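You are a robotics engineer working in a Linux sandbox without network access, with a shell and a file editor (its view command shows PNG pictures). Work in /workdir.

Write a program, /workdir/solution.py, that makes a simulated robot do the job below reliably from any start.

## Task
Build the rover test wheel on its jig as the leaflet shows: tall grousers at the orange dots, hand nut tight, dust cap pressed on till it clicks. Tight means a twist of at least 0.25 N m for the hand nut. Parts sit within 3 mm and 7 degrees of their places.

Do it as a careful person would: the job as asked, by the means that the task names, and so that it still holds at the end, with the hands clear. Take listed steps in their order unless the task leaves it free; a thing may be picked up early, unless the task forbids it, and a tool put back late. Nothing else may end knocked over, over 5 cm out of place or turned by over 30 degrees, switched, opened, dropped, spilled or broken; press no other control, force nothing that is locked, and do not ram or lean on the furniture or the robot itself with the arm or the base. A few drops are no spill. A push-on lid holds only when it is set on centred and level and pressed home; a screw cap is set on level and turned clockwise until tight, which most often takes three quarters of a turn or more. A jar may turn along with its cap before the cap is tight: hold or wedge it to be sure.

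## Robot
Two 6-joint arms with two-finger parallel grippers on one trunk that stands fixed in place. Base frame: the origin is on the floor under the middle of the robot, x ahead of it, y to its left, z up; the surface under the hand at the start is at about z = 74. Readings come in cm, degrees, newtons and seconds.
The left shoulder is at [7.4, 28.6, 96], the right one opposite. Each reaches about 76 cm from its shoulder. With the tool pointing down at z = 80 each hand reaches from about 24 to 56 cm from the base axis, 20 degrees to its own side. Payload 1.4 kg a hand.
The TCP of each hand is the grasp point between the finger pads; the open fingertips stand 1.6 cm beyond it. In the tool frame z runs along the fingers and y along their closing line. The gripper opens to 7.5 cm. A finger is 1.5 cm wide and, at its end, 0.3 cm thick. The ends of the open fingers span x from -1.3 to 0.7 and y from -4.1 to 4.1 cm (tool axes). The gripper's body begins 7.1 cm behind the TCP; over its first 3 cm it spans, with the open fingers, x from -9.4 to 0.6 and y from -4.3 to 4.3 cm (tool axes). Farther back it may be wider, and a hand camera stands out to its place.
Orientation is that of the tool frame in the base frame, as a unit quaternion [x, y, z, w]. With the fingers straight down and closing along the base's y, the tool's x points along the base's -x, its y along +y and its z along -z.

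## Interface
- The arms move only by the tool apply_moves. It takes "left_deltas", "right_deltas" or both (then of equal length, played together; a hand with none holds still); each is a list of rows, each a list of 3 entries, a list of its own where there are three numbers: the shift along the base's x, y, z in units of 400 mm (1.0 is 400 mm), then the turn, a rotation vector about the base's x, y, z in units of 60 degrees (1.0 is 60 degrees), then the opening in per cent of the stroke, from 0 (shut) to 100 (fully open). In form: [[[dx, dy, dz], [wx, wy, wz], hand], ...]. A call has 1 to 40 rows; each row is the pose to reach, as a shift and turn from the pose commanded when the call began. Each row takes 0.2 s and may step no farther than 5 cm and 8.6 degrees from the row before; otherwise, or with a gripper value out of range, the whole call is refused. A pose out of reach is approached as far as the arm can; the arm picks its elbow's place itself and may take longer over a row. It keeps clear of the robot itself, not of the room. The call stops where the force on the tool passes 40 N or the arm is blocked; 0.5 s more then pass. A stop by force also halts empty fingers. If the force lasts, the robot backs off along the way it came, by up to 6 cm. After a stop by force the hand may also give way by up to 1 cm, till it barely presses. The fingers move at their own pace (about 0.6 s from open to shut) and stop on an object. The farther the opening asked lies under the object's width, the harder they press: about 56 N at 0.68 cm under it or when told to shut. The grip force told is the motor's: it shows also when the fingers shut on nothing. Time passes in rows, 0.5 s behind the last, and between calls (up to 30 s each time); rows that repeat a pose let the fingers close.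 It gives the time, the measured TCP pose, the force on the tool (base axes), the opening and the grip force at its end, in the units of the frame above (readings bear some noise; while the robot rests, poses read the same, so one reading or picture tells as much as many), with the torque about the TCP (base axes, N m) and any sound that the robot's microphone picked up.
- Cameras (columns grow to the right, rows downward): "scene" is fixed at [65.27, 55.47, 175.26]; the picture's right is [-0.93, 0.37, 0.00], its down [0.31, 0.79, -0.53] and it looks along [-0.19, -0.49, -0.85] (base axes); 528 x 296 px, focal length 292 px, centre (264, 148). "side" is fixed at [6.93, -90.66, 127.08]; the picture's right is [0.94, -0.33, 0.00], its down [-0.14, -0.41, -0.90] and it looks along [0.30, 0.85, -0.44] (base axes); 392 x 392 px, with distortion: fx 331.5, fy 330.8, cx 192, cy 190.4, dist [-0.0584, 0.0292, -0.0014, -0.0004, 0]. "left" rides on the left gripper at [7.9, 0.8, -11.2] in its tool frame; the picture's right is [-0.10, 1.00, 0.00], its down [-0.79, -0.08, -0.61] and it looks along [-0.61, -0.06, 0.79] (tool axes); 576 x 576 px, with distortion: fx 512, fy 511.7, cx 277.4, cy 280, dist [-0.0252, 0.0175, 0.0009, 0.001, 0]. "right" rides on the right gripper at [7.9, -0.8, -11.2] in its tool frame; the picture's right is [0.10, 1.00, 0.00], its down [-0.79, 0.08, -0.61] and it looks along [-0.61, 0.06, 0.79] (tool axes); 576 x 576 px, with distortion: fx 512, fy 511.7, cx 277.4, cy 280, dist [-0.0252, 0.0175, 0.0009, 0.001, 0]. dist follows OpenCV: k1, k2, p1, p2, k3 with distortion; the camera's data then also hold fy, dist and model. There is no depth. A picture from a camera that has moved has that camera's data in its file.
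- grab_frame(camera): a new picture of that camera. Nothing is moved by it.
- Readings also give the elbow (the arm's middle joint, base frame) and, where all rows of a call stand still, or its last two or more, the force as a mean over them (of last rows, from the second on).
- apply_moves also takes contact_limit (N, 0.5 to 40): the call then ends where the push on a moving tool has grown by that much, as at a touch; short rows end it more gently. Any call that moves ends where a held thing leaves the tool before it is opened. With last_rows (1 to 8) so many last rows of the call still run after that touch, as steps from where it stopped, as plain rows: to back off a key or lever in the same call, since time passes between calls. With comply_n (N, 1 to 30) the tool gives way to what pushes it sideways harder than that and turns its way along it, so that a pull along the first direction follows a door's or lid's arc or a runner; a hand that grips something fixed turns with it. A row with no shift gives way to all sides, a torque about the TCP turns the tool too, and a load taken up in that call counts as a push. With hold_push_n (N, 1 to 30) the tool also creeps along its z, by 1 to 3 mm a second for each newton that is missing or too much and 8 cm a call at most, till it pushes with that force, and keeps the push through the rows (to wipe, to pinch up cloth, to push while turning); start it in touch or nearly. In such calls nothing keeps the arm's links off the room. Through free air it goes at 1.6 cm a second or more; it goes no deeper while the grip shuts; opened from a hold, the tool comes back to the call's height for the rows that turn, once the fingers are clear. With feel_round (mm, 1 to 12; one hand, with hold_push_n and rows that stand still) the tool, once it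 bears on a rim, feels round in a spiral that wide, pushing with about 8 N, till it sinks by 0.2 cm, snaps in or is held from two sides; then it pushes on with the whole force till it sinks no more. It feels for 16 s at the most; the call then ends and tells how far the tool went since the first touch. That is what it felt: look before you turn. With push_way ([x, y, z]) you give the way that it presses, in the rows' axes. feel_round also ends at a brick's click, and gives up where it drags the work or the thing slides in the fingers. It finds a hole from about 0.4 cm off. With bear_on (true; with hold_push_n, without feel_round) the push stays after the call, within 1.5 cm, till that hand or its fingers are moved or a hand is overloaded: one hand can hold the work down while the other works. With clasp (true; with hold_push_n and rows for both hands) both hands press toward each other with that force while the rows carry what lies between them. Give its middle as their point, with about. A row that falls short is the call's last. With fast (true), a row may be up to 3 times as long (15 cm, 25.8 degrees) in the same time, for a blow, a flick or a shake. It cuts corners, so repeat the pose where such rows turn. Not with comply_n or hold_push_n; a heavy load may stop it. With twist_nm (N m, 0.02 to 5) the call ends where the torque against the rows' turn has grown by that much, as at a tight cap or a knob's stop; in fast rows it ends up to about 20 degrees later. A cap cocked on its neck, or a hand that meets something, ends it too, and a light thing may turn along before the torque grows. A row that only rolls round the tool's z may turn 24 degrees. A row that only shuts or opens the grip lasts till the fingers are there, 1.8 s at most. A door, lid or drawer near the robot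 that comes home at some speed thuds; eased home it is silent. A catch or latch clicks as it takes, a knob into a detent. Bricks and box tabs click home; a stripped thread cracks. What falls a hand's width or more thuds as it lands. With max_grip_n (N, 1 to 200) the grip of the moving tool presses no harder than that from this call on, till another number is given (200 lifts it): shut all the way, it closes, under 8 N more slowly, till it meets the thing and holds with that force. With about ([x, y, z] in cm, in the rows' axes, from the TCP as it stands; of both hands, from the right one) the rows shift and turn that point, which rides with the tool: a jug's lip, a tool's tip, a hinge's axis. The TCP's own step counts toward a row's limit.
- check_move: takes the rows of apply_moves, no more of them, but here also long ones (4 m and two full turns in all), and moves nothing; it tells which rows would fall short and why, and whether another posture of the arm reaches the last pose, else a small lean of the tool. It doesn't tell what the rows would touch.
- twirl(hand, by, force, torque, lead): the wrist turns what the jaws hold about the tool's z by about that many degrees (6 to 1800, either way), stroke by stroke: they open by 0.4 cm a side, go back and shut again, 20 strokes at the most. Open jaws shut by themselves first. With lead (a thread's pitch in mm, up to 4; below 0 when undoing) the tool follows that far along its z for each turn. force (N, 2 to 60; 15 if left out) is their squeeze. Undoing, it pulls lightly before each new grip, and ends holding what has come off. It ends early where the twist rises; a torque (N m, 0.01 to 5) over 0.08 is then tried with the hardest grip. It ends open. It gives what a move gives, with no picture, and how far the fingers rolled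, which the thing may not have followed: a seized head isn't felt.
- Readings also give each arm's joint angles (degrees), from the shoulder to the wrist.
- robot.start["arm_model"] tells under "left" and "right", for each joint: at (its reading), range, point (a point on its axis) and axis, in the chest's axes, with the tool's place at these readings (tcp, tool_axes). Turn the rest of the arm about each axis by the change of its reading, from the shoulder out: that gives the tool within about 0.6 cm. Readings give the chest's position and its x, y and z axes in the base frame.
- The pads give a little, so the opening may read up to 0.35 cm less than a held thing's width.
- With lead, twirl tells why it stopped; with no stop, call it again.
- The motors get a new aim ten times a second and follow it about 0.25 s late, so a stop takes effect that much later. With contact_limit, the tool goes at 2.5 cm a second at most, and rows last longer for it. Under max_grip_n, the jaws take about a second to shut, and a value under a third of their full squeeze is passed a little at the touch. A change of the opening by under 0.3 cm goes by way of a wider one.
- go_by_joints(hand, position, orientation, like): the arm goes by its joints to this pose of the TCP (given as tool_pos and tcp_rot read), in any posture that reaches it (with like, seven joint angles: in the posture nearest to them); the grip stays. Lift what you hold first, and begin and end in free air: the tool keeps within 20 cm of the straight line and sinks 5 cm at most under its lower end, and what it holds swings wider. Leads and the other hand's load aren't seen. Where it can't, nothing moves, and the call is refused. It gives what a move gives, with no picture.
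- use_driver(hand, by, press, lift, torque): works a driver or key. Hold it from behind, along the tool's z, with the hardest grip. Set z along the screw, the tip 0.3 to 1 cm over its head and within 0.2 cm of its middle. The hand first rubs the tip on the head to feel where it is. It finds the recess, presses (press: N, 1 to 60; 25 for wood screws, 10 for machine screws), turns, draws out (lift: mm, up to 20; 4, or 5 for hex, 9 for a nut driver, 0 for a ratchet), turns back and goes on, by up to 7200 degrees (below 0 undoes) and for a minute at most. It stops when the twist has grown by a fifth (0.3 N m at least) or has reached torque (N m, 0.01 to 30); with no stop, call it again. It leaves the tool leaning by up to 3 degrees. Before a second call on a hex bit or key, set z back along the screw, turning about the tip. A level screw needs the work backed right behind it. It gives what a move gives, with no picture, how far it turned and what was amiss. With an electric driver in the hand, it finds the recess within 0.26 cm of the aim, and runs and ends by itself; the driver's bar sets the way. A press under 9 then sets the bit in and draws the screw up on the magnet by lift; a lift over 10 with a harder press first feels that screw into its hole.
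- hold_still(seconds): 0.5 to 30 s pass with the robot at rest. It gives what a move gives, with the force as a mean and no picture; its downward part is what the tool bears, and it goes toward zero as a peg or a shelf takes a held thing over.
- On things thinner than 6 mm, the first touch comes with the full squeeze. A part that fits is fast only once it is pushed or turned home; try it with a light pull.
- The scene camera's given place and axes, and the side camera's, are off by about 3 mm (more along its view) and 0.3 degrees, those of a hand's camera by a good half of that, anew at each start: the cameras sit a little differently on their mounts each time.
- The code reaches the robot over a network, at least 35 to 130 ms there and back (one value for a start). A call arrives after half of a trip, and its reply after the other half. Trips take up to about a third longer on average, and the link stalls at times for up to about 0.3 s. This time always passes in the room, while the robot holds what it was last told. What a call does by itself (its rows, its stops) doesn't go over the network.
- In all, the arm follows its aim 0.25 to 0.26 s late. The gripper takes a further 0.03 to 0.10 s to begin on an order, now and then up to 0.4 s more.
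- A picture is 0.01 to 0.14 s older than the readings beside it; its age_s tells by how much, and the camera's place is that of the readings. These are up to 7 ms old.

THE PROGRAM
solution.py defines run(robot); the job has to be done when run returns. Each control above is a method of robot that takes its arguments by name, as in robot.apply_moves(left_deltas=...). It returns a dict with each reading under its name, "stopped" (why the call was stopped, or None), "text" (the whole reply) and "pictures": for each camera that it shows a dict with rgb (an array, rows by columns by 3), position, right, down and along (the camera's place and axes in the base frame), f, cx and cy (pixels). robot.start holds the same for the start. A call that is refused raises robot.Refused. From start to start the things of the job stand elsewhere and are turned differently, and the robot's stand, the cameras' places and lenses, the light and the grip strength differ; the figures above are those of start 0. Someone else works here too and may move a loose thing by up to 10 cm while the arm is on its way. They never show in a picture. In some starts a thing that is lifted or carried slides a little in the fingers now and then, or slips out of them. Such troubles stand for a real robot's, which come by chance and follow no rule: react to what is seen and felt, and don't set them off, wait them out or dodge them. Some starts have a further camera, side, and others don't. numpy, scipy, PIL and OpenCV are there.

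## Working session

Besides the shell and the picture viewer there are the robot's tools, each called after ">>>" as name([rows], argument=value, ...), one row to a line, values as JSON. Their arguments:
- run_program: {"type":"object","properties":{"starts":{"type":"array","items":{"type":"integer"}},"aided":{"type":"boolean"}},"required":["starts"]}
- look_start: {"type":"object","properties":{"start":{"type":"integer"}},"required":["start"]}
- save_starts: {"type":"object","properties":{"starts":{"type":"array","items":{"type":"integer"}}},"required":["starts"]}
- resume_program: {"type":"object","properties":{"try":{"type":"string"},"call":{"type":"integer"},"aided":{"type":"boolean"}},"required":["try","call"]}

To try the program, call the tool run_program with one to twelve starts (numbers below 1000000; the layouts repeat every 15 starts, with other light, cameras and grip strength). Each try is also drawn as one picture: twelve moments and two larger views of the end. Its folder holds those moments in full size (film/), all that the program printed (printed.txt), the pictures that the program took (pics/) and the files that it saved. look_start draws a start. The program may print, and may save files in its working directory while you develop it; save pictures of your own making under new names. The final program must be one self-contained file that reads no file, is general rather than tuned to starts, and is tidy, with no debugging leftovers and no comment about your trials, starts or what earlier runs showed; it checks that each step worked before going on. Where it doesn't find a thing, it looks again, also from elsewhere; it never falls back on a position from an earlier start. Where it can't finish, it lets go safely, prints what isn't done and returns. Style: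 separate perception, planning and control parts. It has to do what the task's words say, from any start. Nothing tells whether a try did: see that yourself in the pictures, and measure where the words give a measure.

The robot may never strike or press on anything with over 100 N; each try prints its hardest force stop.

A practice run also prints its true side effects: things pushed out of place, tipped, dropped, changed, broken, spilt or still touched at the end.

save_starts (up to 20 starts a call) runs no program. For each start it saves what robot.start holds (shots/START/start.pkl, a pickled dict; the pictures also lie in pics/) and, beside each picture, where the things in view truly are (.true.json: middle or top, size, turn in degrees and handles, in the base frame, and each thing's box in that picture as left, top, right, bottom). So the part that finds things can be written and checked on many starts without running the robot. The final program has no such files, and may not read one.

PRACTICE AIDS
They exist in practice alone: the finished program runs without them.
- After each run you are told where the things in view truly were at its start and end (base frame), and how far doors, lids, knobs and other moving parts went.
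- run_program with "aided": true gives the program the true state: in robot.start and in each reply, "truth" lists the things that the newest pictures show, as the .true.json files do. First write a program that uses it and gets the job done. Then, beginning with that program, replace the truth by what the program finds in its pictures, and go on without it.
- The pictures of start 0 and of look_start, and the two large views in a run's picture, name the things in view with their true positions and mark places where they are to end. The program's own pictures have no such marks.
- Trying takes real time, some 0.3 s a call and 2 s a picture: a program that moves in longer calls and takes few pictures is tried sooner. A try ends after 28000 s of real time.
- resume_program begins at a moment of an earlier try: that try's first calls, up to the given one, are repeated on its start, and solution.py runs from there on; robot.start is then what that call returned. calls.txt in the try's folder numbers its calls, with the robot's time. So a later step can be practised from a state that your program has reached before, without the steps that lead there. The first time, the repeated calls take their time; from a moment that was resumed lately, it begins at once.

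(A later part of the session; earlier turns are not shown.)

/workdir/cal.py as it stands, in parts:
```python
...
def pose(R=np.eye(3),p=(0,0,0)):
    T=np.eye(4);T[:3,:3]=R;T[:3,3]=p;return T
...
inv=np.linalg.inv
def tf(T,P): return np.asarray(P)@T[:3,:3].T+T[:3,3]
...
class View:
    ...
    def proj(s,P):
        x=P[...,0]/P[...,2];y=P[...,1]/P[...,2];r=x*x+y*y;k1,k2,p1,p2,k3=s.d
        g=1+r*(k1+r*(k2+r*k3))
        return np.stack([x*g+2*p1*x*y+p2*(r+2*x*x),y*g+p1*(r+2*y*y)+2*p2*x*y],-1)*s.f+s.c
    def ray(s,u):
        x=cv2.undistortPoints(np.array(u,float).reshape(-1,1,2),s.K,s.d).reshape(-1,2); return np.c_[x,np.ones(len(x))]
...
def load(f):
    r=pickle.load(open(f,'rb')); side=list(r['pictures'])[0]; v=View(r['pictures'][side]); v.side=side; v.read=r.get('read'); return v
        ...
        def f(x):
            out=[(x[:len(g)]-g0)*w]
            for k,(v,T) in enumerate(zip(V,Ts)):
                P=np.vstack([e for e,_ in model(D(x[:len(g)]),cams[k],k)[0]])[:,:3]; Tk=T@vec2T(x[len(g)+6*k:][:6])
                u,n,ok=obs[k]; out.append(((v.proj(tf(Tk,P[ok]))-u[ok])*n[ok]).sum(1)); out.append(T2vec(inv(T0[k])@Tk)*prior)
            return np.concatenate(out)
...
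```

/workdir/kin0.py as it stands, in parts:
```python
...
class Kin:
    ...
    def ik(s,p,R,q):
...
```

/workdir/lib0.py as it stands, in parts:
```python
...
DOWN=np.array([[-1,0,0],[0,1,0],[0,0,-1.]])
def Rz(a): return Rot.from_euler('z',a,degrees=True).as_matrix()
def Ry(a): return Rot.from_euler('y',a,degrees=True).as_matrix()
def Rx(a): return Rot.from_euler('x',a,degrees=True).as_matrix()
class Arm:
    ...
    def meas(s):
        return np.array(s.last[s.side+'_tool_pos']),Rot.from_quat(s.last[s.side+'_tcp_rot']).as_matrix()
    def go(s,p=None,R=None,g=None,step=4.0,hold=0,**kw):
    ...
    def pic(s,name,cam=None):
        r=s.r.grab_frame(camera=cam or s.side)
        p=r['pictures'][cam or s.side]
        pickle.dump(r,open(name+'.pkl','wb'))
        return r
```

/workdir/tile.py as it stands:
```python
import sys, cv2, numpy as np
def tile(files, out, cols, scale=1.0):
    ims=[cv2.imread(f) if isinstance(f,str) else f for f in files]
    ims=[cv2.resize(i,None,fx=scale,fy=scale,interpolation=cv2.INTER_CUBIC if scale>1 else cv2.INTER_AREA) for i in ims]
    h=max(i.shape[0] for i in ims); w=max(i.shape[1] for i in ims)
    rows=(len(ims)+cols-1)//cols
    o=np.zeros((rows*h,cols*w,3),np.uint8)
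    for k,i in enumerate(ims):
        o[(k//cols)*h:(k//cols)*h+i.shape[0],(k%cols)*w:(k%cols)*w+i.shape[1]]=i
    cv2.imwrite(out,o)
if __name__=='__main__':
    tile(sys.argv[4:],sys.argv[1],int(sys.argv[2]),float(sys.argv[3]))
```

View /workdir/v/a.png

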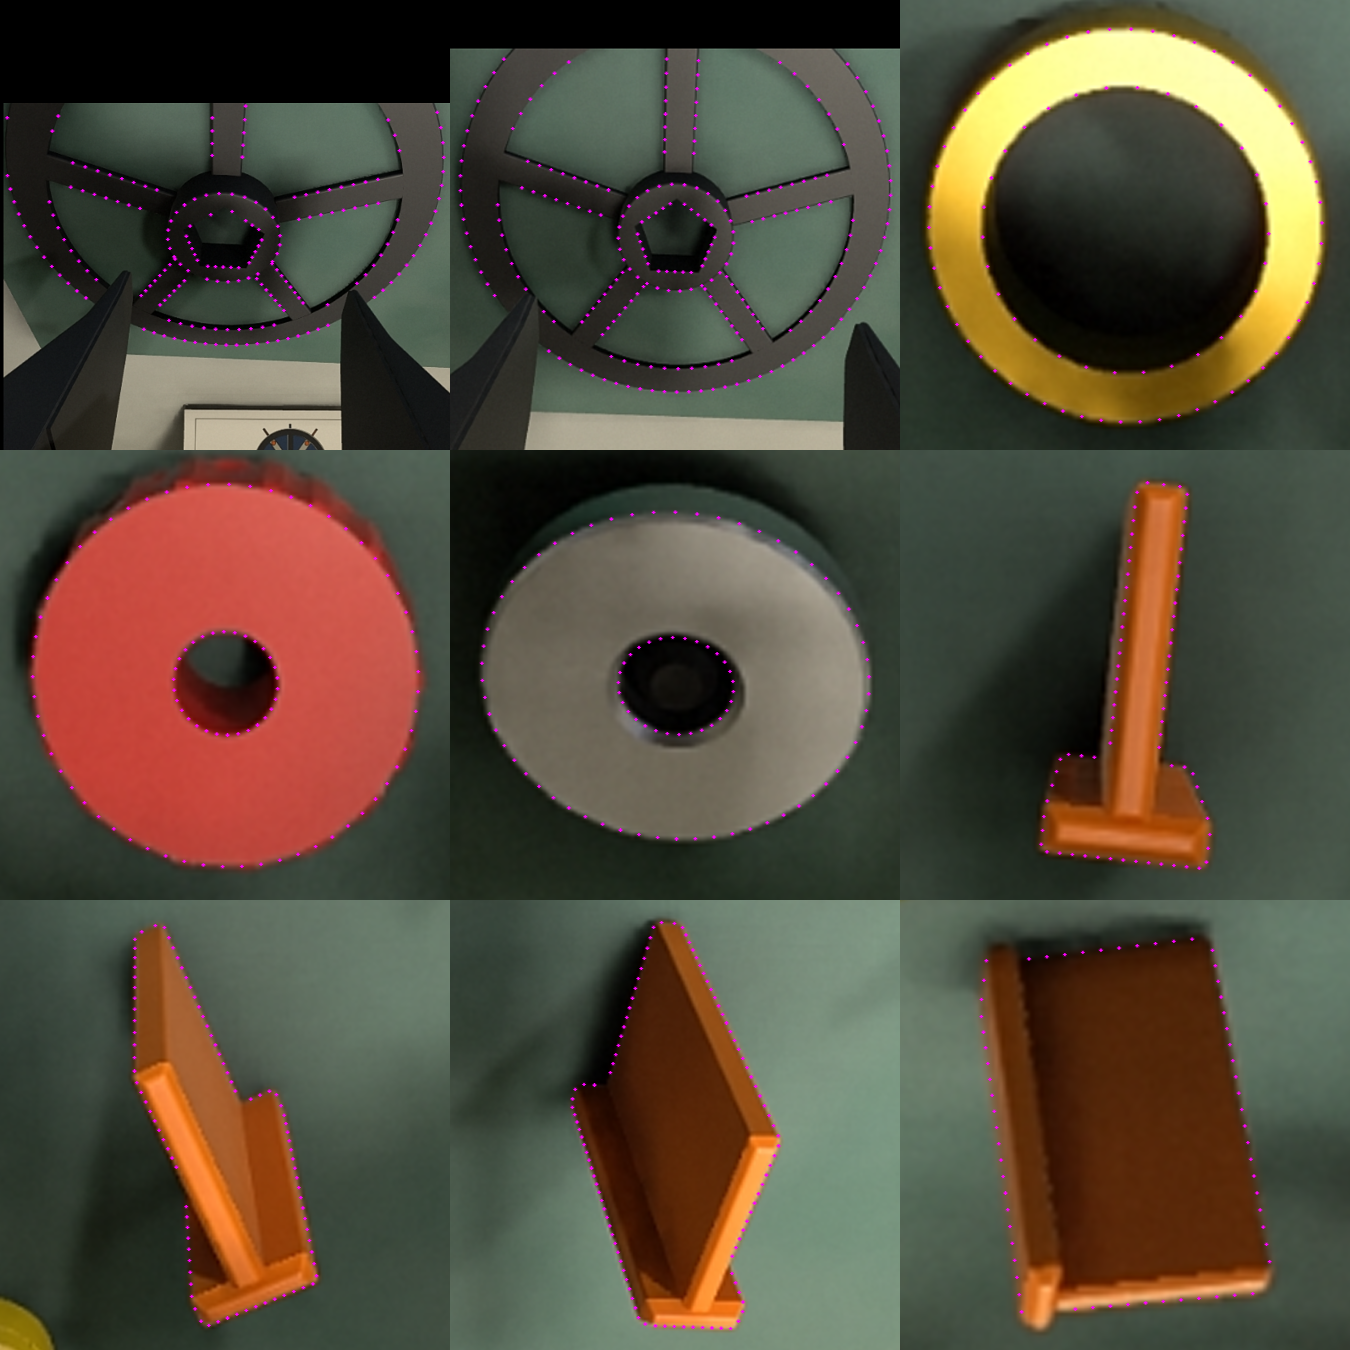

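```bash
cd /workdir
cat lib0.py > solution.py; sed -n '4,/^if __name__/p' kin0.py | head -n -1 >> solution.py; cat >> solution.py <<'E'
def run(robot):
    R=Arm(robot,'right'); L=Arm(robot,'left')
    k=[0]
    def snap(A):
        if 'out of reach' in A.last['text']: print('SHORT',A.last['text'])
        r=A.pic(f'v{k[0]:02d}'); r['read']=robot.hold_still(seconds=0.5); pickle.dump(r,open(f'v{k[0]:02d}.pkl','wb')); k[0]+=1
    L.go([30,30,100]); R.go([35,-22,98])
    R.go([35,-20,100],Rz(88)@Ry(-68)@DOWN)
    L.go([35,8,89])
    for yaw in (0,45,90,-45):
        L.go([35,8,89],Rz(yaw)@DOWN); snap(R)
    L.go([35,8,89],DOWN,g=0)
    R.go([35,-8,94]); snap(R)
    R.go([35,-20,100]); L.go([38,14,90],Rz(-80)@Ry(-60)@DOWN,g=100); snap(R)
    L.go([38,25,92],DOWN)
    L.go([47,19,82],Ry(10)@DOWN)
    for g in (100,70,40,20,0):
        L.go(g=g,hold=4); snap(L)
E
```

```text
(no output)
```

>>> run_program(starts=[0])

```text
start 0: the program ran to its end; ended at 50 s after 41 calls; force stops 0; side effects: none; picture: runs/005_start0/film.png
truly, at the start (base frame, cm): hub spacer middle [29.5, -0.6, 75.8], turned -131.0 degrees; wheel drum middle [46.6, 38.4, 78.0], turned -111.0 degrees; tall grouser middle [26.5, 8.8, 77.8], turned -94.0 degrees; short grouser middle [32.4, -12.1, 77.8], turned 113.0 degrees; tall grouser middle [35.7, 17.1, 77.8], turned 169.0 degrees; short grouser middle [32.6, -19.2, 77.8], turned -139.0 degrees; tall grouser middle [23.0, 22.8, 76.8], turned 69.0 degrees; short grouser middle [29.7, -22.8, 77.8], turned -180.0 degrees; tall grouser middle [31.6, 25.6, 77.8], turned -67.0 degrees; short grouser middle [24.0, -26.2, 77.8], turned -171.0 degrees; tall grouser middle [32.3, 33.1, 77.8], turned -7.0 degrees; short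 grouser middle [32.9, -37.7, 77.8], turned -88.0 degrees; wheel cover middle [47.0, -36.3, 75.8], turned -90.0 degrees; thick washer middle [53.0, -20.3, 76.3], turned -90.0 degrees; hand nut middle [41.3, -20.1, 75.9], turned 11.0 degrees; dust cap middle [38.0, 11.7, 75.8], turned 94.0 degrees
truly, at the end (base frame, cm): hub spacer middle [29.5, -0.6, 75.8], turned -131.0 degrees; wheel drum middle [46.6, 38.4, 78.0], turned -111.0 degrees; tall grouser middle [26.5, 8.8, 77.8], turned -94.0 degrees; short grouser middle [32.4, -12.1, 77.8], turned 113.0 degrees; tall grouser middle [35.7, 17.1, 77.8], turned 169.0 degrees; short grouser middle [32.6, -19.2, 77.8], turned -139.0 degrees; tall grouser middle [23.0, 22.8, 76.8], turned 69.0 degrees; short grouser middle [29.7, -22.8, 77.8], turned -180.0 degrees; tall grouser middle [31.6, 25.6, 77.8], turned -67.0 degrees; short grouser middle [24.0, -26.2, 77.8], turned -171.0 degrees; tall grouser middle [32.3, 33.1, 77.8], turned -7.0 degrees; short grouser middle [32.9, -37.7, 77.8], turned -88.0 degrees; wheel cover middle [47.0, -36.3, 75.8], turned -90.0 degrees; thick washer middle [53.0, -20.3, 76.3], turned -90.0 degrees; hand nut middle [41.3, -20.1, 75.9], turned 11.0 degrees; dust cap middle [38.0, 11.7, 75.8], turned 94.0 degrees
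left cmd [ 30.  30. 100.] err [-0.05  0.13 -0.04] [0.69 0.23 0.11] F [0.1, -0.6, -1.6] [0.06, -0.05, 0.08] w 7.5 t 2.0 None []
right cmd [ 35. -22.  98.] err [-0.24 -0.1   0.1 ] [-0.23  0.11  0.  ] F [-3.9, -0.4, -1.5] [-0.06, 0.01, -0.05] w 7.5 t 3.1 None []
right cmd [ 35. -20. 100.] err [-0.2   0.04 -0.05] [-0.19  0.17  0.16] F [-6.1, 6.0, -2.2] [-0.07, -0.03, -0.04] w 7.5 t 6.6 None []
left cmd [35.  8. 89.] err [-0.15  0.22 -0.03] [ 0.    0.23 -0.12] F [-6.7, 4.7, -2.1] [0.0, 0.01, -0.06] w 7.5 t 8.6 None []
left cmd [35.  8. 89.] err [-0.03  0.1  -0.06] [-0.11  0.    0.11] F [-5.5, 4.9, -0.4] [-0.1, 0.02, -0.06] w 7.5 t 9.3 None []
left cmd [35.  8. 89.] err [-0.04 -0.18 -0.14] [-0.03  0.36 -0.33] F [0.1, -0.1, 0.3] [0.03, -0.04, -0.07] w 7.5 t 12.2 None []
left cmd [35.  8. 89.] err [ 0.1   0.23 -0.06] [-0.16  0.16 -3.08] F [-4.0, 2.2, -1.2] [-0.02, -0.04, 0.05] w 7.5 t 15.1 None []
left cmd [35.  8. 89.] err [0.16 0.13 0.02] [-0.02  0.26 -2.54] F [-4.8, 4.4, -1.3] [-0.01, -0.04, 0.05] w 7.5 t 20.2 None []
left cmd [35.  8. 89.] err [-0.04  0.03 -0.19] [ 0.11  0.34 -3.67] F [2.6, -1.8, 0.1] [0.04, 0.06, -0.07] w 0.0 t 23.0 None []
right cmd [35. -8. 94.] err [ 0.15 -0.24  0.43] [ 0.38 -0.56  0.06] F [0.7, -0.9, 3.1] [0.0, 0.08, 0.05] w 7.5 t 24.4 None []
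right cmd [ 35. -20. 100.] err [-0.13  0.06 -0.05] [0.22 0.21 0.09] F [-4.4, 3.4, -2.2] [0.02, -0.05, -0.04] w 7.5 t 26.8 None []
left cmd [38. 14. 90.] err [-0.09  0.11 -0.14] [ 0.83 -2.45 -1.05] F [-1.9, -1.4, 0.2] [0.09, 0.02, 0.07] w 7.5 t 30.0 None []
left cmd [38. 25. 92.] err [-0.09 -0.05 -0.03] [-0.23  0.   -3.55] F [-4.6, 0.8, -1.5] [-0.06, -0.05, -0.06] w 7.5 t 34.2 None []
left cmd [47. 19. 82.] err [-0.07  0.45 -0.16] [-0.62  0.1  -3.17] F [-10.7, 2.2, -0.5] [0.04, -0.06, -0.01] w 7.5 t 35.6 None []
left cmd [47. 19. 82.] err [ 0.    0.4  -0.02] [-0.52 -0.13 -3.29] F [-5.0, 1.4, -0.9] [0.0, -0.07, -0.02] w 7.5 t 37.2 None []
left cmd [47. 19. 82.] err [ 0.    0.32 -0.04] [-0.53 -0.13 -3.4 ] F [2.3, 0.2, 0.0] [0.01, 0.01, -0.01] w 5.3 t 40.0 None []
left cmd [47. 19. 82.] err [ 0.    0.3  -0.04] [-0.5  -0.13 -3.06] F [1.8, -0.2, 1.1] [0.0, -0.03, -0.06] w 2.99 t 42.9 None []
left cmd [47. 19. 82.] err [-0.01  0.3  -0.04] [-0.39 -0.13 -3.19] F [1.0, 0.0, -0.4] [-0.01, -0.05, -0.02] w 1.5 t 45.7 None []
left cmd [47. 19. 82.] err [-0.01  0.29 -0.05] [-0.39 -0.13 -3.19] F [0.7, -0.9, 0.0] [0.02, 0.0, 0.01] w 0.0 t 48.6 None []
```

```bash
cd /workdir; cat > m_grip.py <<'E'
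from cal import *
from tile import tile
A=[load(f'runs/005_start0/v{k:02d}.pkl') for k in range(11)]
print(A[2].read['text'])
out=[]
for v in A[:6]:
    im=(255*(v.rgb[:,:,::-1]/255.)**.5).astype(np.uint8)
    T=inv(v.T)@pose(Rot.from_quat(v.read['left_tcp_rot']).as_matrix(),v.read['left_tool_pos'])
    for ax,col in enumerate([(0,0,255),(0,255,0),(255,0,0)]):
        P=np.zeros((11,3)); P[:,ax]=np.arange(11)*(-2 if ax==2 else 1)
        for u in v.proj(tf(T,P)): cv2.circle(im,tuple(u.astype(int).tolist()),2,col,-1)
    u=v.proj(tf(T,[[7.9,.8,-11.2]]))[0]; cv2.circle(im,tuple(u.astype(int).tolist()),3,(0,255,255),-1)
    out.append(cv2.rotate(im,cv2.ROTATE_180)[76:])
tile(out,'v/a.png',3,1)
tile([(255*(v.rgb[130:,:,::-1]/255.)**.6).astype(np.uint8) for v in A[6:]],'v/b.png',3,1)
E
python3 m_grip.py
```

```text
time: 16.2
left_tool_pos: [35.05, 8.18, 88.92]
left_tcp_rot: [-0.687, 0.727, 0.001, -0.002]
left_ft_force: [-0.3, 0.7, -1.1]
left_mean force: [-1.43, 1.25, -1.01]
left_ft_torque: [0.0, -0.02, -0.01]
left_grip_width: 7.5
left_grip_force: 0.1
left_joint angles: [30.7, 18.2, 0.0, 104.4, 57.5, 89.8, 117.4]
left_elbow: [14.79, 24.8, 121.1]
right_tool_pos: [34.84, -20.0, 99.93]
right_tcp_rot: [-0.577, 0.596, 0.388, 0.4]
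right_ft_force: [-1.5, 1.8, -0.3]
right_mean force: [-1.6, 1.56, -0.51]
right_ft_torque: [-0.03, 0.04, 0.0]
right_grip_width: 7.5
right_grip_force: 0.0
right_joint angles: [-7.5, 7.8, 0.0, 106.7, 79.1, 22.8, -104.6]
right_elbow: [11.49, -30.7, 122.22]
chest position: [-0.01, 0.01, 95.98]
chest axes: [[1.0, 0.0, 0.0], [0.0, 1.0, 0.0], [0.0, 0.0, 1.0]]
```

View /workdir/v/a.png

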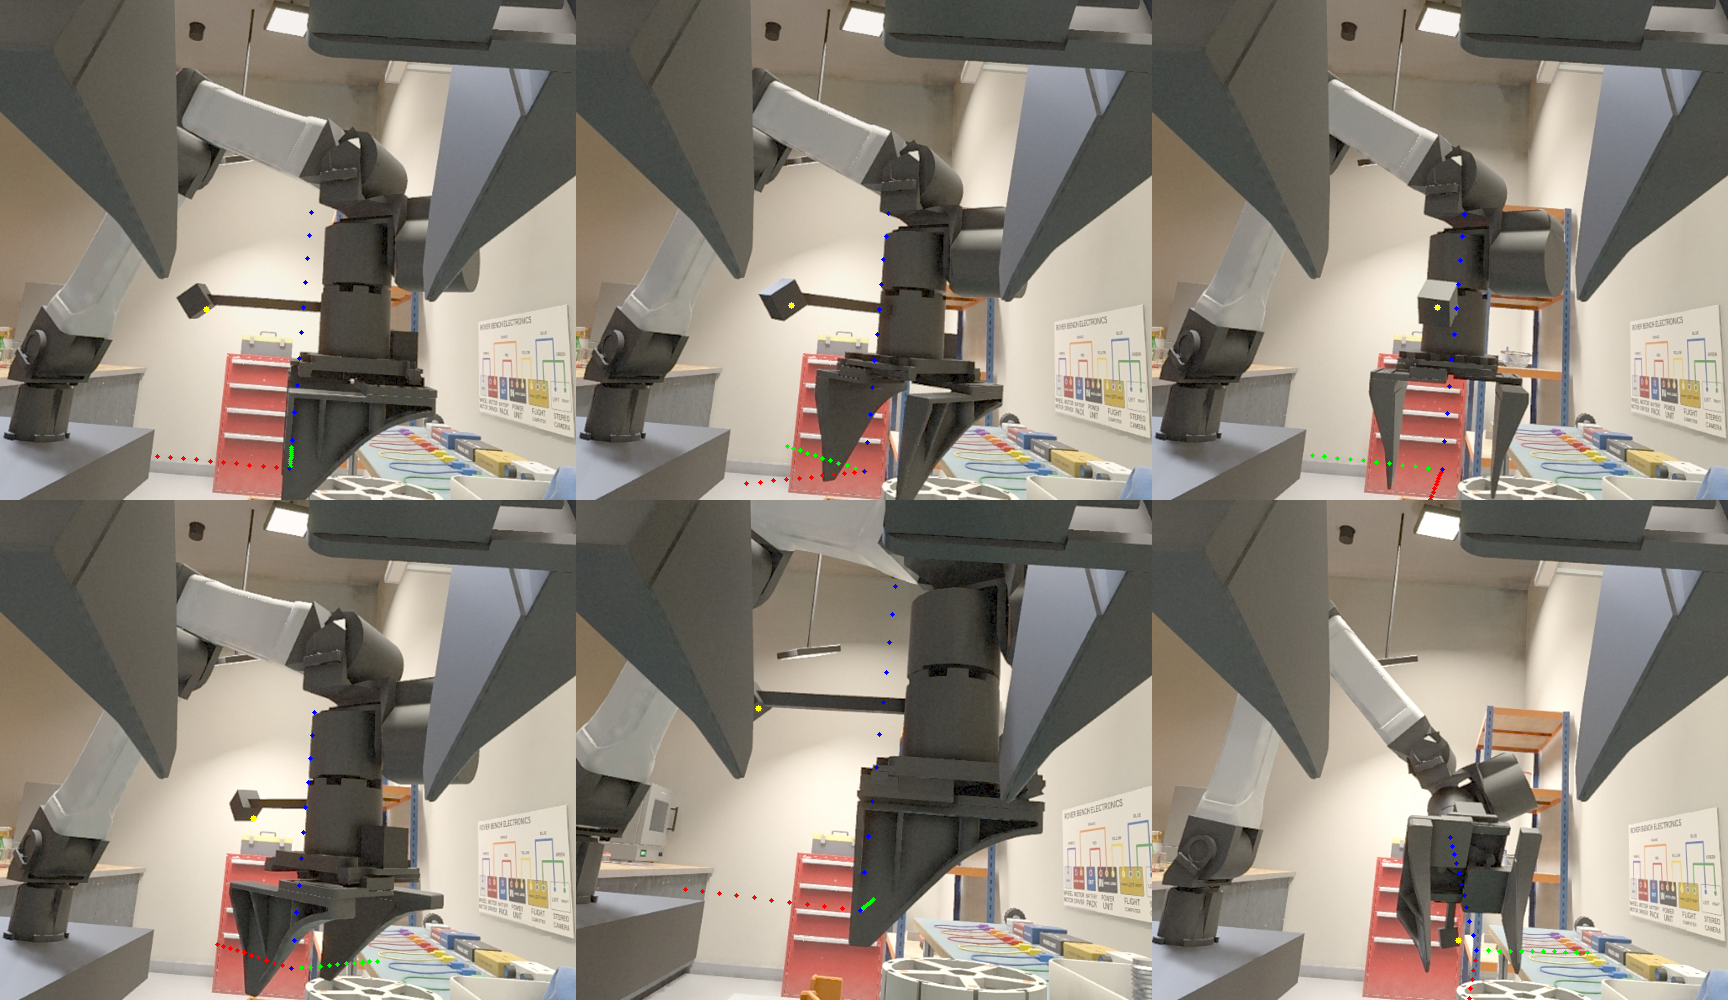

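View /workdir/v/b.png

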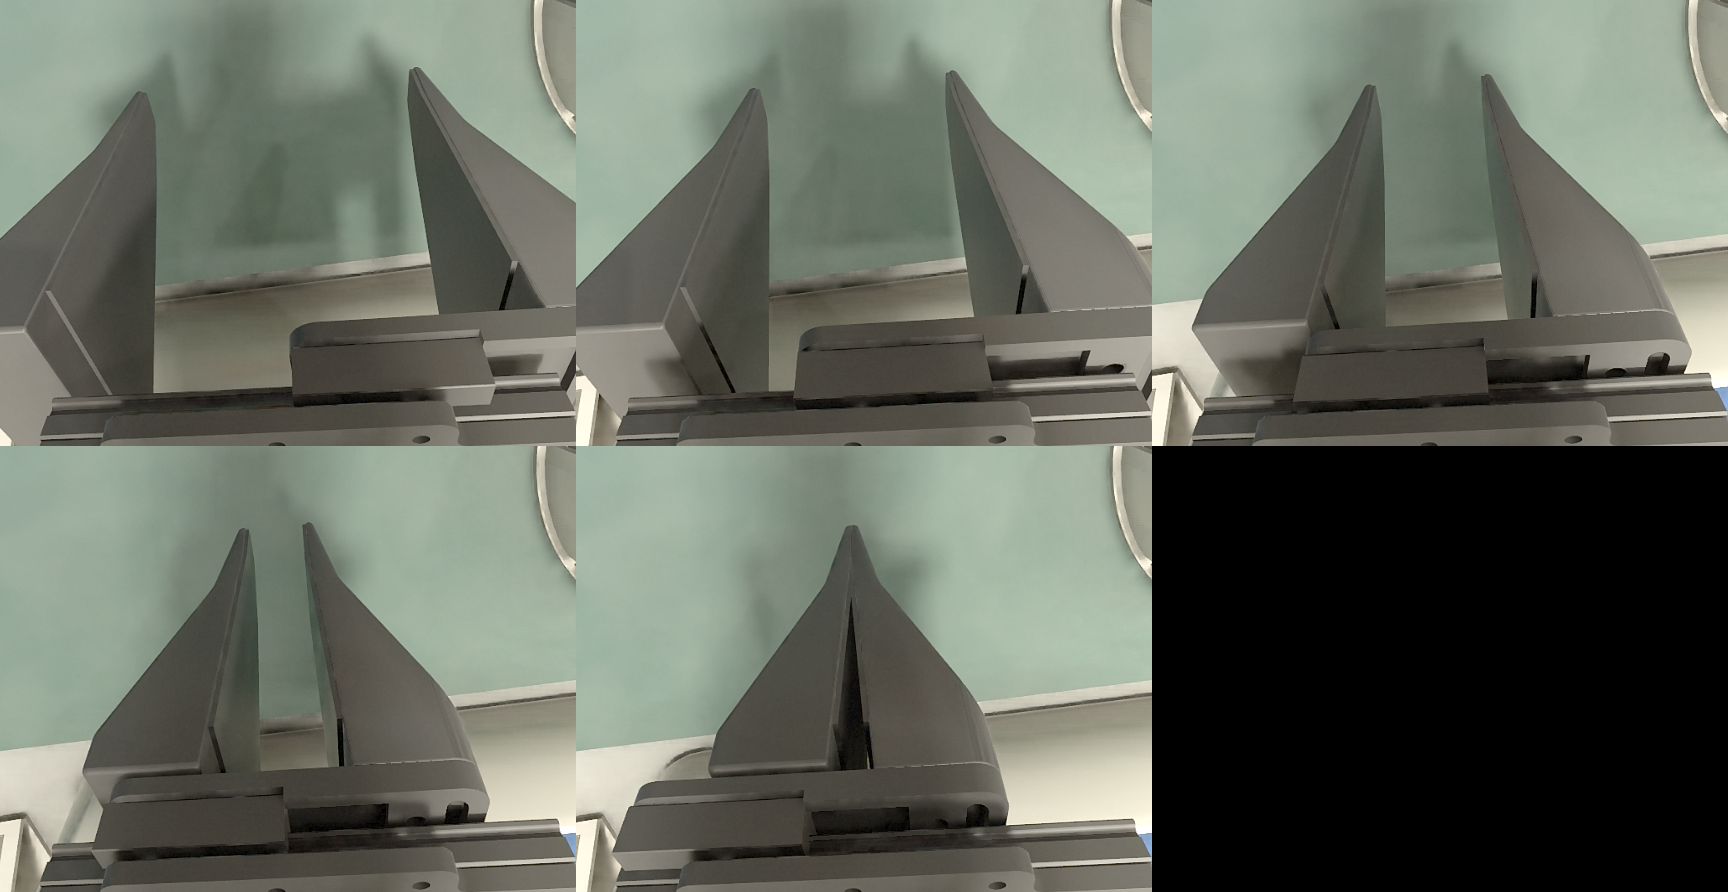

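```bash
cd /workdir; cat > m_grip2.py <<'E'
from cal import *
from tile import tile
A=[load(f'runs/005_start0/v{k:02d}.pkl') for k in range(11)]
def rect(v,f,xs,zs,s,step=1):
    T=inv(v.T)@pose(Rot.from_quat(v.read['left_tcp_rot']).as_matrix(),v.read['left_tool_pos'])
    a=np.arange(*xs,1/s); b=np.arange(*zs,1/s); X,Z=np.meshgrid(a,b); u=v.proj(tf(T,f(X,Z))).astype(np.float32)
    im=cv2.remap((255*(v.rgb[:,:,::-1]/255.)**.5).astype(np.uint8),u[...,0],u[...,1],cv2.INTER_CUBIC)
    for x in range(xs[0],xs[1],step):
        for z in range(zs[0],zs[1],step): cv2.circle(im,(int((x-xs[0])*s),int((z-zs[0])*s)),3 if x%5==0 and z%5==0 else 1,(0,0,255) if x and z else (0,255,0),-1)
    return im
tile([rect(A[4],lambda X,Z:np.stack([X,0*X,Z],-1),(-12,2),(-10,3),45),rect(A[0],lambda X,Z:np.stack([X,0*X,Z],-1),(-16,12),(-26,2),22),rect(A[2],lambda X,Z:np.stack([0*X+.6,X,Z],-1),(-7,7),(-10,3),45)],'v/a.png',3,1)
# own camera triangulation over the openings
def tri(obs):
    M=0;b=0
    for k,u,s in obs:
        v=A[k]; T=inv(pose(Rot.from_quat(v.read['left_tcp_rot']).as_matrix(),v.read['left_tool_pos']))@v.T
        d=(v.ray([u])@T[:3,:3].T)[0]; d/=np.linalg.norm(d); o=T[:3,3]-[0,s*v.read['left_grip_width']/2,0]; P=np.eye(3)-np.outer(d,d); M=M+P; b=b+P@o
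    return np.linalg.solve(M,b)
off=[(0,-130),(576,-130),(1152,-130),(0,446-130),(576,446-130)]
def O(s,*us): return [(6+i,np.array(u)-off[i],s) for i,u in enumerate(us) if u]
print('tip L',tri(O(-1,(142,92),(755,88),(1371,85),(245,529),(850,526))))
print('tip R',tri(O(1,(414,68),(950,71),(1486,74),(307,523),(854,526))))
print('kink L',tri(O(-1,(90,157),(712,152),(1337,147),(215,587),(828,583))))
print('kink R',tri(O(1,(463,120),(993,124),(1524,129),(341,580),(880,583))))
print('base in L',tri(O(-1,(24,331),(665,328),(1308,324),None,None)))
print('notch L',tri(O(-1,(47,291),(682,288),(1322,286),(208,727),(833,725))))
print('base out L',tri(O(-1,None,None,(1194,325),(85,770),(711,768))))
print('base out R',tri(O(1,None,None,(1672,312),(470,760),(990,762))))
print('tip back L',tri(O(-1,(156,122),(767,117),(1380,113),None,None)))
E
python3 m_grip2.py
```

```text
tip L [0.778 0.014 1.264]
tip R [0.675 0.188 1.472]
kink L [ 1.128 -0.421 -1.968]
kink R [ 0.542  0.845 -1.085]
base in L [ 0.756 -0.354 -6.299]
notch L [ 0.79  -0.249 -5.534]
base out L [ 1.311 -1.986 -6.597]
base out R [ 1.218  2.212 -6.735]
tip back L [-0.534  0.018  1.743]
```

View /workdir/v/a.png

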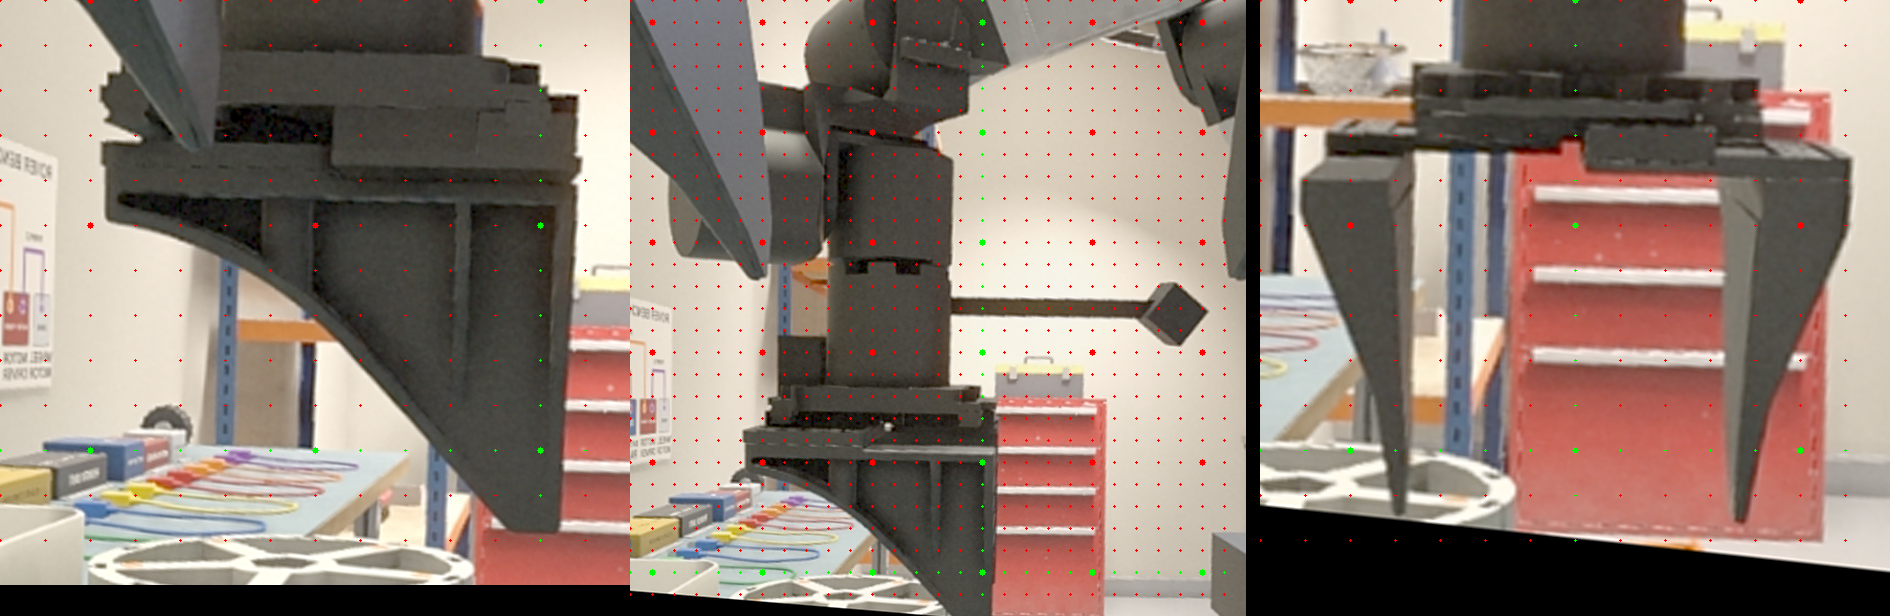

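```bash
cd /workdir
cat lib0.py > solution.py; sed -n '4,/^if __name__/p' kin0.py | head -n -1 >> solution.py; cat >> solution.py <<'E'
def run(robot):
    R=Arm(robot,'right'); L=Arm(robot,'left')
    K={'left':Kin(robot.start,'left'),'right':Kin(robot.start,'right')}
    k=[0]; rng=np.random.default_rng(1)
    w=[t for t in robot.start['truth'] if t['name']=='thick washer'][0]['centre']
    jig=np.array([w[0]-7.6,w[1]+18.3,79])
    log=[]
    def snap(A):
        r=A.pic(f'v{k[0]:02d}'); r['read']=A.last; r['cmd']=(A.p,A.R); pickle.dump(r,open(f'v{k[0]:02d}.pkl','wb')); k[0]+=1
    L.go([26,32,100]); R.go([26,-32,100])
    for A in (L,R):
        s=1 if A is L else -1
        n=0; q=np.array(A.last[A.side+'_joint angles'])[J]
        while n<14:
            Rt=Rz(-s*30+rng.uniform(-70,70))@Ry(rng.uniform(-45,15))@Rx(rng.uniform(-25,25))@DOWN
            p=jig-Rt@(np.array([7.9,.8*s,-11.2])+np.array([-.42,0,.907])*rng.uniform(27,36))
            q2,e=K[A.side].ik(p,Rt,q)
            if e>0 or abs(q2[3])>80 or q2[2]<25 or abs(q2[5])>105 or p[2]<92 or p[0]<24 or s*p[1]<-12 or abs(q2[4]-90)>60: continue
            A.go(p,Rt,hold=1); n+=1; q=q2
            if 'out of reach' in A.last['text']: A.p,A.R=A.meas()
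            snap(A)
        A.go(jig+[-6,s*3,14],Rz(-s*30)@Ry(-22)@DOWN,hold=1)
        if A is L:
            p0=A.p.copy(); snap(A)
            for ax in range(3):
                for j,d in enumerate([.1,.2,.3,.4,.5,.6,.5,.4,.3,.2,.1,0,-.1,-.2,-.3,0]):
                    A.go(p0+np.eye(3)[ax]*d); log.append((A.p,A.R,A.last))
                    if j in (5,14): snap(A)
        A.go([26,32*s,98],DOWN)
    pickle.dump(log,open('log.pkl','wb'))
E
```

```text
(no output)
```

>>> run_program(starts=[0,2], aided=true)

```text
start 0: the program ran to its end; ended at 108 s after 117 calls; force stops 0; side effects: none; picture: runs/006_start0/film.png
truly, at the start (base frame, cm): hub spacer middle [29.5, -0.6, 75.8], turned -131.0 degrees; wheel drum middle [46.6, 38.4, 78.0], turned -111.0 degrees; tall grouser middle [26.5, 8.8, 77.8], turned -94.0 degrees; short grouser middle [32.4, -12.1, 77.8], turned 113.0 degrees; tall grouser middle [35.7, 17.1, 77.8], turned 169.0 degrees; short grouser middle [32.6, -19.2, 77.8], turned -139.0 degrees; tall grouser middle [23.0, 22.8, 76.8], turned 69.0 degrees; short grouser middle [29.7, -22.8, 77.8], turned -180.0 degrees; tall grouser middle [31.6, 25.6, 77.8], turned -67.0 degrees; short grouser middle [24.0, -26.2, 77.8], turned -171.0 degrees; tall grouser middle [32.3, 33.1, 77.8], turned -7.0 degrees; short grouser middle [32.9, -37.7, 77.8], turned -88.0 degrees; wheel cover middle [47.0, -36.3, 75.8], turned -90.0 degrees; thick washer middle [53.0, -20.3, 76.3], turned -90.0 degrees; hand nut middle [41.3, -20.1, 75.9], turned 11.0 degrees; dust cap middle [38.0, 11.7, 75.8], turned 94.0 degrees
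truly, at the end (base frame, cm): hub spacer middle [29.5, -0.6, 75.8], turned -131.0 degrees; wheel drum middle [46.6, 38.4, 78.0], turned -111.0 degrees; tall grouser middle [26.5, 8.8, 77.8], turned -94.0 degrees; short grouser middle [32.4, -12.1, 77.8], turned 113.0 degrees; tall grouser middle [35.7, 17.1, 77.8], turned 169.0 degrees; short grouser middle [32.6, -19.2, 77.8], turned -139.0 degrees; tall grouser middle [23.0, 22.8, 76.8], turned 69.0 degrees; short grouser middle [29.7, -22.8, 77.8], turned -180.0 degrees; tall grouser middle [31.6, 25.6, 77.8], turned -67.0 degrees; short grouser middle [24.0, -26.2, 77.8], turned -171.0 degrees; tall grouser middle [32.3, 33.1, 77.8], turned -7.0 degrees; short grouser middle [32.9, -37.7, 77.8], turned -88.0 degrees; wheel cover middle [47.0, -36.3, 75.8], turned -90.0 degrees; thick washer middle [53.0, -20.3, 76.3], turned -90.0 degrees; hand nut middle [41.3, -20.1, 75.9], turned 11.0 degrees; dust cap middle [38.0, 11.7, 75.8], turned 94.0 degrees
F [2.3, -1.6, 2.5] [0.07, 0.05, 0.02] w 7.5 t 69.0 None []
left cmd [39.4  1.  93. ] err [-0.05 -0.01 -0.19] [-0.02  0.29  0.11] F [-1.7, 2.1, -2.4] [-0.05, -0.03, 0.0] w 7.5 t 69.8 None []
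left cmd [26. 32. 98.] err [ 0.   -0.08 -0.13] [ 0.11 -0.23 -0.23] F [-0.2, -0.9, -0.5] [0.05, -0.08, 0.1] w 7.5 t 72.2 None []
right cmd [ 32.18 -12.24  93.56] err [-0.01 -0.1   0.24] [ 0.37  0.06 -0.41] F [0.6, -0.2, 1.9] [0.0, 0.03, -0.03] w 7.5 t 74.3 None []
right cmd [ 36.55 -15.16  92.89] err [-0.09  0.02 -0.01] [ 0.16 -0.2  -0.08] F [-2.6, -0.3, -0.7] [-0.03, -0.05, -0.06] w 7.5 t 75.8 None []
right cmd [36.55 -5.65 94.89] err [-0.06 -0.15  0.04] [ 0.01 -0.18  0.12] F [-1.3, -3.1, -1.0] [0.04, -0.03, -0.02] w 7.5 t 77.8 None []
right cmd [39.63 -8.45 94.41] err [ 0.01  0.   -0.22] [-0.01  0.31 -0.14] F [1.8, 2.3, 1.5] [-0.01, 0.07, -0.03] w 7.5 t 80.2 None []
right cmd [34.25  0.43 92.33] err [ 0.08 -0.12  0.22] [ 0.47 -0.04  0.07] F [-0.7, -1.2, -0.6] [0.01, -0.03, 0.02] w 7.5 t 83.7 None []
right cmd [39.27 -9.35 92.18] err [ 0.12  0.08 -0.23] [ 0.1  -0.32 -0.3 ] F [2.4, 1.7, 0.0] [-0.02, -0.04, -0.02] w 7.5 t 86.8 None []
right cmd [ 36.87 -10.51  95.02] err [-0.09 -0.03 -0.34] [-0.33  0.18  0.42] F [-0.9, -1.4, -0.3] [-0.01, -0.06, 0.04] w 7.5 t 88.2 None []
right cmd [39.04  0.28 92.29] err [ 0.05 -0.09 -0.03] [0.21 0.02 0.06] F [-0.9, -0.9, -0.1] [0.0, 0.06, 0.02] w 7.5 t 91.0 None []
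right cmd [ 38.08 -10.4   97.87] err [ 0.14  0.09 -0.2 ] [-0.04 -0.13 -0.04] F [-0.9, -0.4, -0.8] [0.03, -0.02, -0.04] w 7.5 t 93.9 None []
right cmd [ 35.92 -16.77  92.09] err [-0.04 -0.06  0.15] [-0.07  0.15 -0.38] F [5.2, 4.0, 1.0] [0.0, -0.01, -0.08] w 7.5 t 95.5 None []
right cmd [ 34.44 -12.03  95.65] err [-0.13 -0.19 -0.02] [ 0.33 -0.1   0.01] F [-2.1, -1.8, -2.0] [0.03, -0.03, 0.08] w 7.5 t 96.9 None []
right cmd [38.04 -8.58 97.  ] err [-0.12  0.08 -0.04] [-0.32 -0.3   0.19] F [-2.8, -0.4, -1.0] [-0.03, -0.06, 0.01] w 7.5 t 99.6 None []
right cmd [33.96 -4.1  97.7 ] err [ 0.12  0.17 -0.2 ] [ 0.16 -0.06  0.17] F [5.0, 1.8, 2.4] [-0.06, 0.05, 0.01] w 7.5 t 100.9 None []
right cmd [ 41.09 -14.01  92.44] err [-0.15  0.05  0.07] [ 0.09 -0.7  -0.4 ] F [-1.8, -0.2, -1.1] [-0.04, 0.0, 0.02] w 7.5 t 103.5 None []
right cmd [39.4 -5.  93. ] err [-0.08 -0.12  0.02] [ 0.18 -0.39 -0.01] F [-5.9, -4.0, -2.5] [0.03, -0.02, 0.06] w 7.5 t 105.3 None []
right cmd [ 26. -32.  98.] err [ 0.08  0.26 -0.02] [-0.11 -0.34  0.11] F [3.5, -0.4, 1.0] [0.06, -0.06, -0.02] w 7.5 t 107.5 None []

start 2: the program ran to its end; ended at 111 s after 117 calls; force stops 0; side effects: none; picture: runs/006_start2/film.png
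truly, at the start (base frame, cm): hub spacer middle [62.8, 8.4, 75.8], turned 105.0 degrees; wheel drum middle [54.7, 32.1, 78.0], turned 92.0 degrees; tall grouser middle [41.0, -2.5, 77.8], turned -68.0 degrees; short grouser middle [41.5, -9.8, 77.8], turned 28.0 degrees; tall grouser middle [35.1, 3.9, 77.8], turned 90.0 degrees; short grouser middle [46.9, -24.2, 77.8], turned 25.0 degrees; tall grouser middle [47.0, 10.2, 77.8], turned -31.0 degrees; short grouser middle [43.8, -28.3, 77.8], turned -111.0 degrees; tall grouser middle [47.0, 18.0, 77.8], turned -57.0 degrees; short grouser middle [34.4, -30.4, 77.8], turned -61.0 degrees; tall grouser middle [37.2, 23.9, 77.8], turned 85.0 degrees; short grouser middle [33.8, -38.9, 77.8], turned 163.0 degrees; wheel cover middle [57.5, -46.2, 75.8], turned -24.0 degrees; thick washer middle [63.0, -25.3, 76.3], turned -90.0 degrees; hand nut middle [53.4, -24.0, 75.9], turned 162.0 degrees; dust cap middle [52.2, 16.7, 75.8], turned 107.0 degrees
truly, at the end (base frame, cm): hub spacer middle [62.8, 8.4, 75.8], turned 105.0 degrees; wheel drum middle [54.7, 32.1, 78.0], turned 92.0 degrees; tall grouser middle [41.0, -2.5, 77.8], turned -68.0 degrees; short grouser middle [41.5, -9.8, 77.8], turned 28.0 degrees; tall grouser middle [35.1, 3.9, 77.8], turned 90.0 degrees; short grouser middle [46.9, -24.2, 77.8], turned 25.0 degrees; tall grouser middle [47.0, 10.2, 77.8], turned -31.0 degrees; short grouser middle [43.8, -28.3, 77.8], turned -111.0 degrees; tall grouser middle [47.0, 18.0, 77.8], turned -57.0 degrees; short grouser middle [34.4, -30.4, 77.8], turned -61.0 degrees; tall grouser middle [37.2, 23.9, 77.8], turned 85.0 degrees; short grouser middle [33.8, -38.9, 77.8], turned 163.0 degrees;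 wheel cover middle [57.5, -46.2, 75.8], turned -24.0 degrees; thick washer middle [63.0, -25.3, 76.3], turned -90.0 degrees; hand nut middle [53.4, -24.0, 75.9], turned 162.0 degrees; dust cap middle [52.2, 16.7, 75.8], turned 107.0 degrees
3.07] F [7.1, -6.0, 1.9] [0.04, 0.07, 0.02] w 7.5 t 71.9 None []
left cmd [49.4 -4.  93. ] err [-1.17  0.01 -0.46] [-1.21 -0.58  3.16] F [-10.0, 8.3, -3.7] [-0.06, -0.05, 0.06] w 7.5 t 72.8 None []
left cmd [26. 32. 98.] err [-0.99 -0.06 -0.42] [ 0.57 -1.83  2.98] F [1.4, -1.6, 0.4] [0.06, -0.03, 0.07] w 7.5 t 75.7 None []
right cmd [ 44.44 -17.03  95.65] err [-0.09 -0.21 -0.14] [-0.49  0.01 -0.76] F [-2.8, -1.1, -1.0] [-0.02, 0.02, -0.05] w 7.5 t 78.1 None []
right cmd [ 48.04 -13.58  97.  ] err [-0.06  0.09 -0.01] [-0.07 -0.19  0.21] F [0.0, -0.4, 0.8] [0.02, 0.02, 0.06] w 7.5 t 81.0 None []
right cmd [43.96 -9.1  97.7 ] err [-0.03  0.08  0.09] [0.19 0.4  0.23] F [10.2, 3.0, 3.3] [0.0, 0.09, 0.07] w 7.5 t 82.3 None []
right cmd [ 51.09 -19.01  92.44] err [-0.17  0.01  0.11] [-0.28 -0.15 -0.18] F [-5.1, 0.3, -0.5] [-0.01, -0.03, -0.07] w 7.5 t 85.0 None []
right cmd [ 47.06 -13.65  93.72] err [-0.01  0.02 -0.29] [0.02 0.5  0.28] F [6.2, 1.7, 1.9] [0.06, 0.0, 0.04] w 7.5 t 86.7 None []
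right cmd [47.07 -9.57 98.22] err [-0.04 -0.02 -0.24] [ 0.07  0.45 -0.32] F [1.6, 1.3, 0.2] [0.0, 0.07, 0.03] w 7.5 t 89.6 None []
right cmd [ 39.97 -13.48  92.49] err [-0.15  0.06 -0.09] [-0.73  0.22  0.21] F [2.8, 1.8, 0.4] [-0.09, 0.0, 0.02] w 7.5 t 92.6 None []
right cmd [ 47.35 -19.95  94.7 ] err [-0.16 -0.04  0.01] [-0.26 -0.15 -0.12] F [-5.2, 0.4, -2.3] [0.0, -0.02, -0.07] w 7.5 t 94.3 None []
right cmd [ 46.6  -18.37  95.4 ] err [-0.07 -0.09 -0.2 ] [ 0.25  0.4  -0.62] F [-6.8, -1.2, -2.3] [0.04, -0.05, -0.04] w 7.5 t 95.9 None []
right cmd [ 45.44 -14.49  95.88] err [ 0.05 -0.03  0.1 ] [ 0.24 -0.11  0.35] F [-2.8, -1.6, -1.6] [0.03, -0.03, 0.05] w 7.5 t 97.4 None []
right cmd [ 52.02 -20.32  93.74] err [ 0.07 -0.03  0.14] [-0.17 -0.14 -0.36] F [2.8, 0.1, 1.6] [-0.02, 0.04, -0.01] w 7.5 t 100.0 None []
right cmd [ 40.99 -14.44  94.11] err [ 0.04 -0.02 -0.19] [-0.07  0.44 -0.14] F [2.5, 0.5, 0.6] [0.02, 0.06, 0.08] w 7.5 t 102.7 None []
right cmd [ 45.95 -19.17  92.69] err [-0.08  0.05  0.03] [-0.17 -0.13 -0.14] F [-2.2, 0.0, 0.2] [-0.03, -0.01, -0.1] w 7.5 t 104.8 None []
right cmd [38.73 -9.29 94.07] err [-0.05 -0.04  0.16] [ 0.32 -0.13  0.32] F [-1.2, -1.3, 0.0] [0.07, -0.01, 0.06] w 7.5 t 107.1 None []
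right cmd [ 49.4 -10.   93. ] err [-0.21  0.    0.32] [-0.24 -0.38 -0.31] F [-0.5, -0.1, -1.1] [0.0, -0.03, -0.07] w 7.5 t 108.6 None []
right cmd [ 26. -32.  98.] err [ 0.29  0.19 -0.17] [0.34 0.   0.  ] F [2.4, 0.8, 2.2] [-0.01, -0.02, -0.03] w 7.5 t 111.0 None []
```

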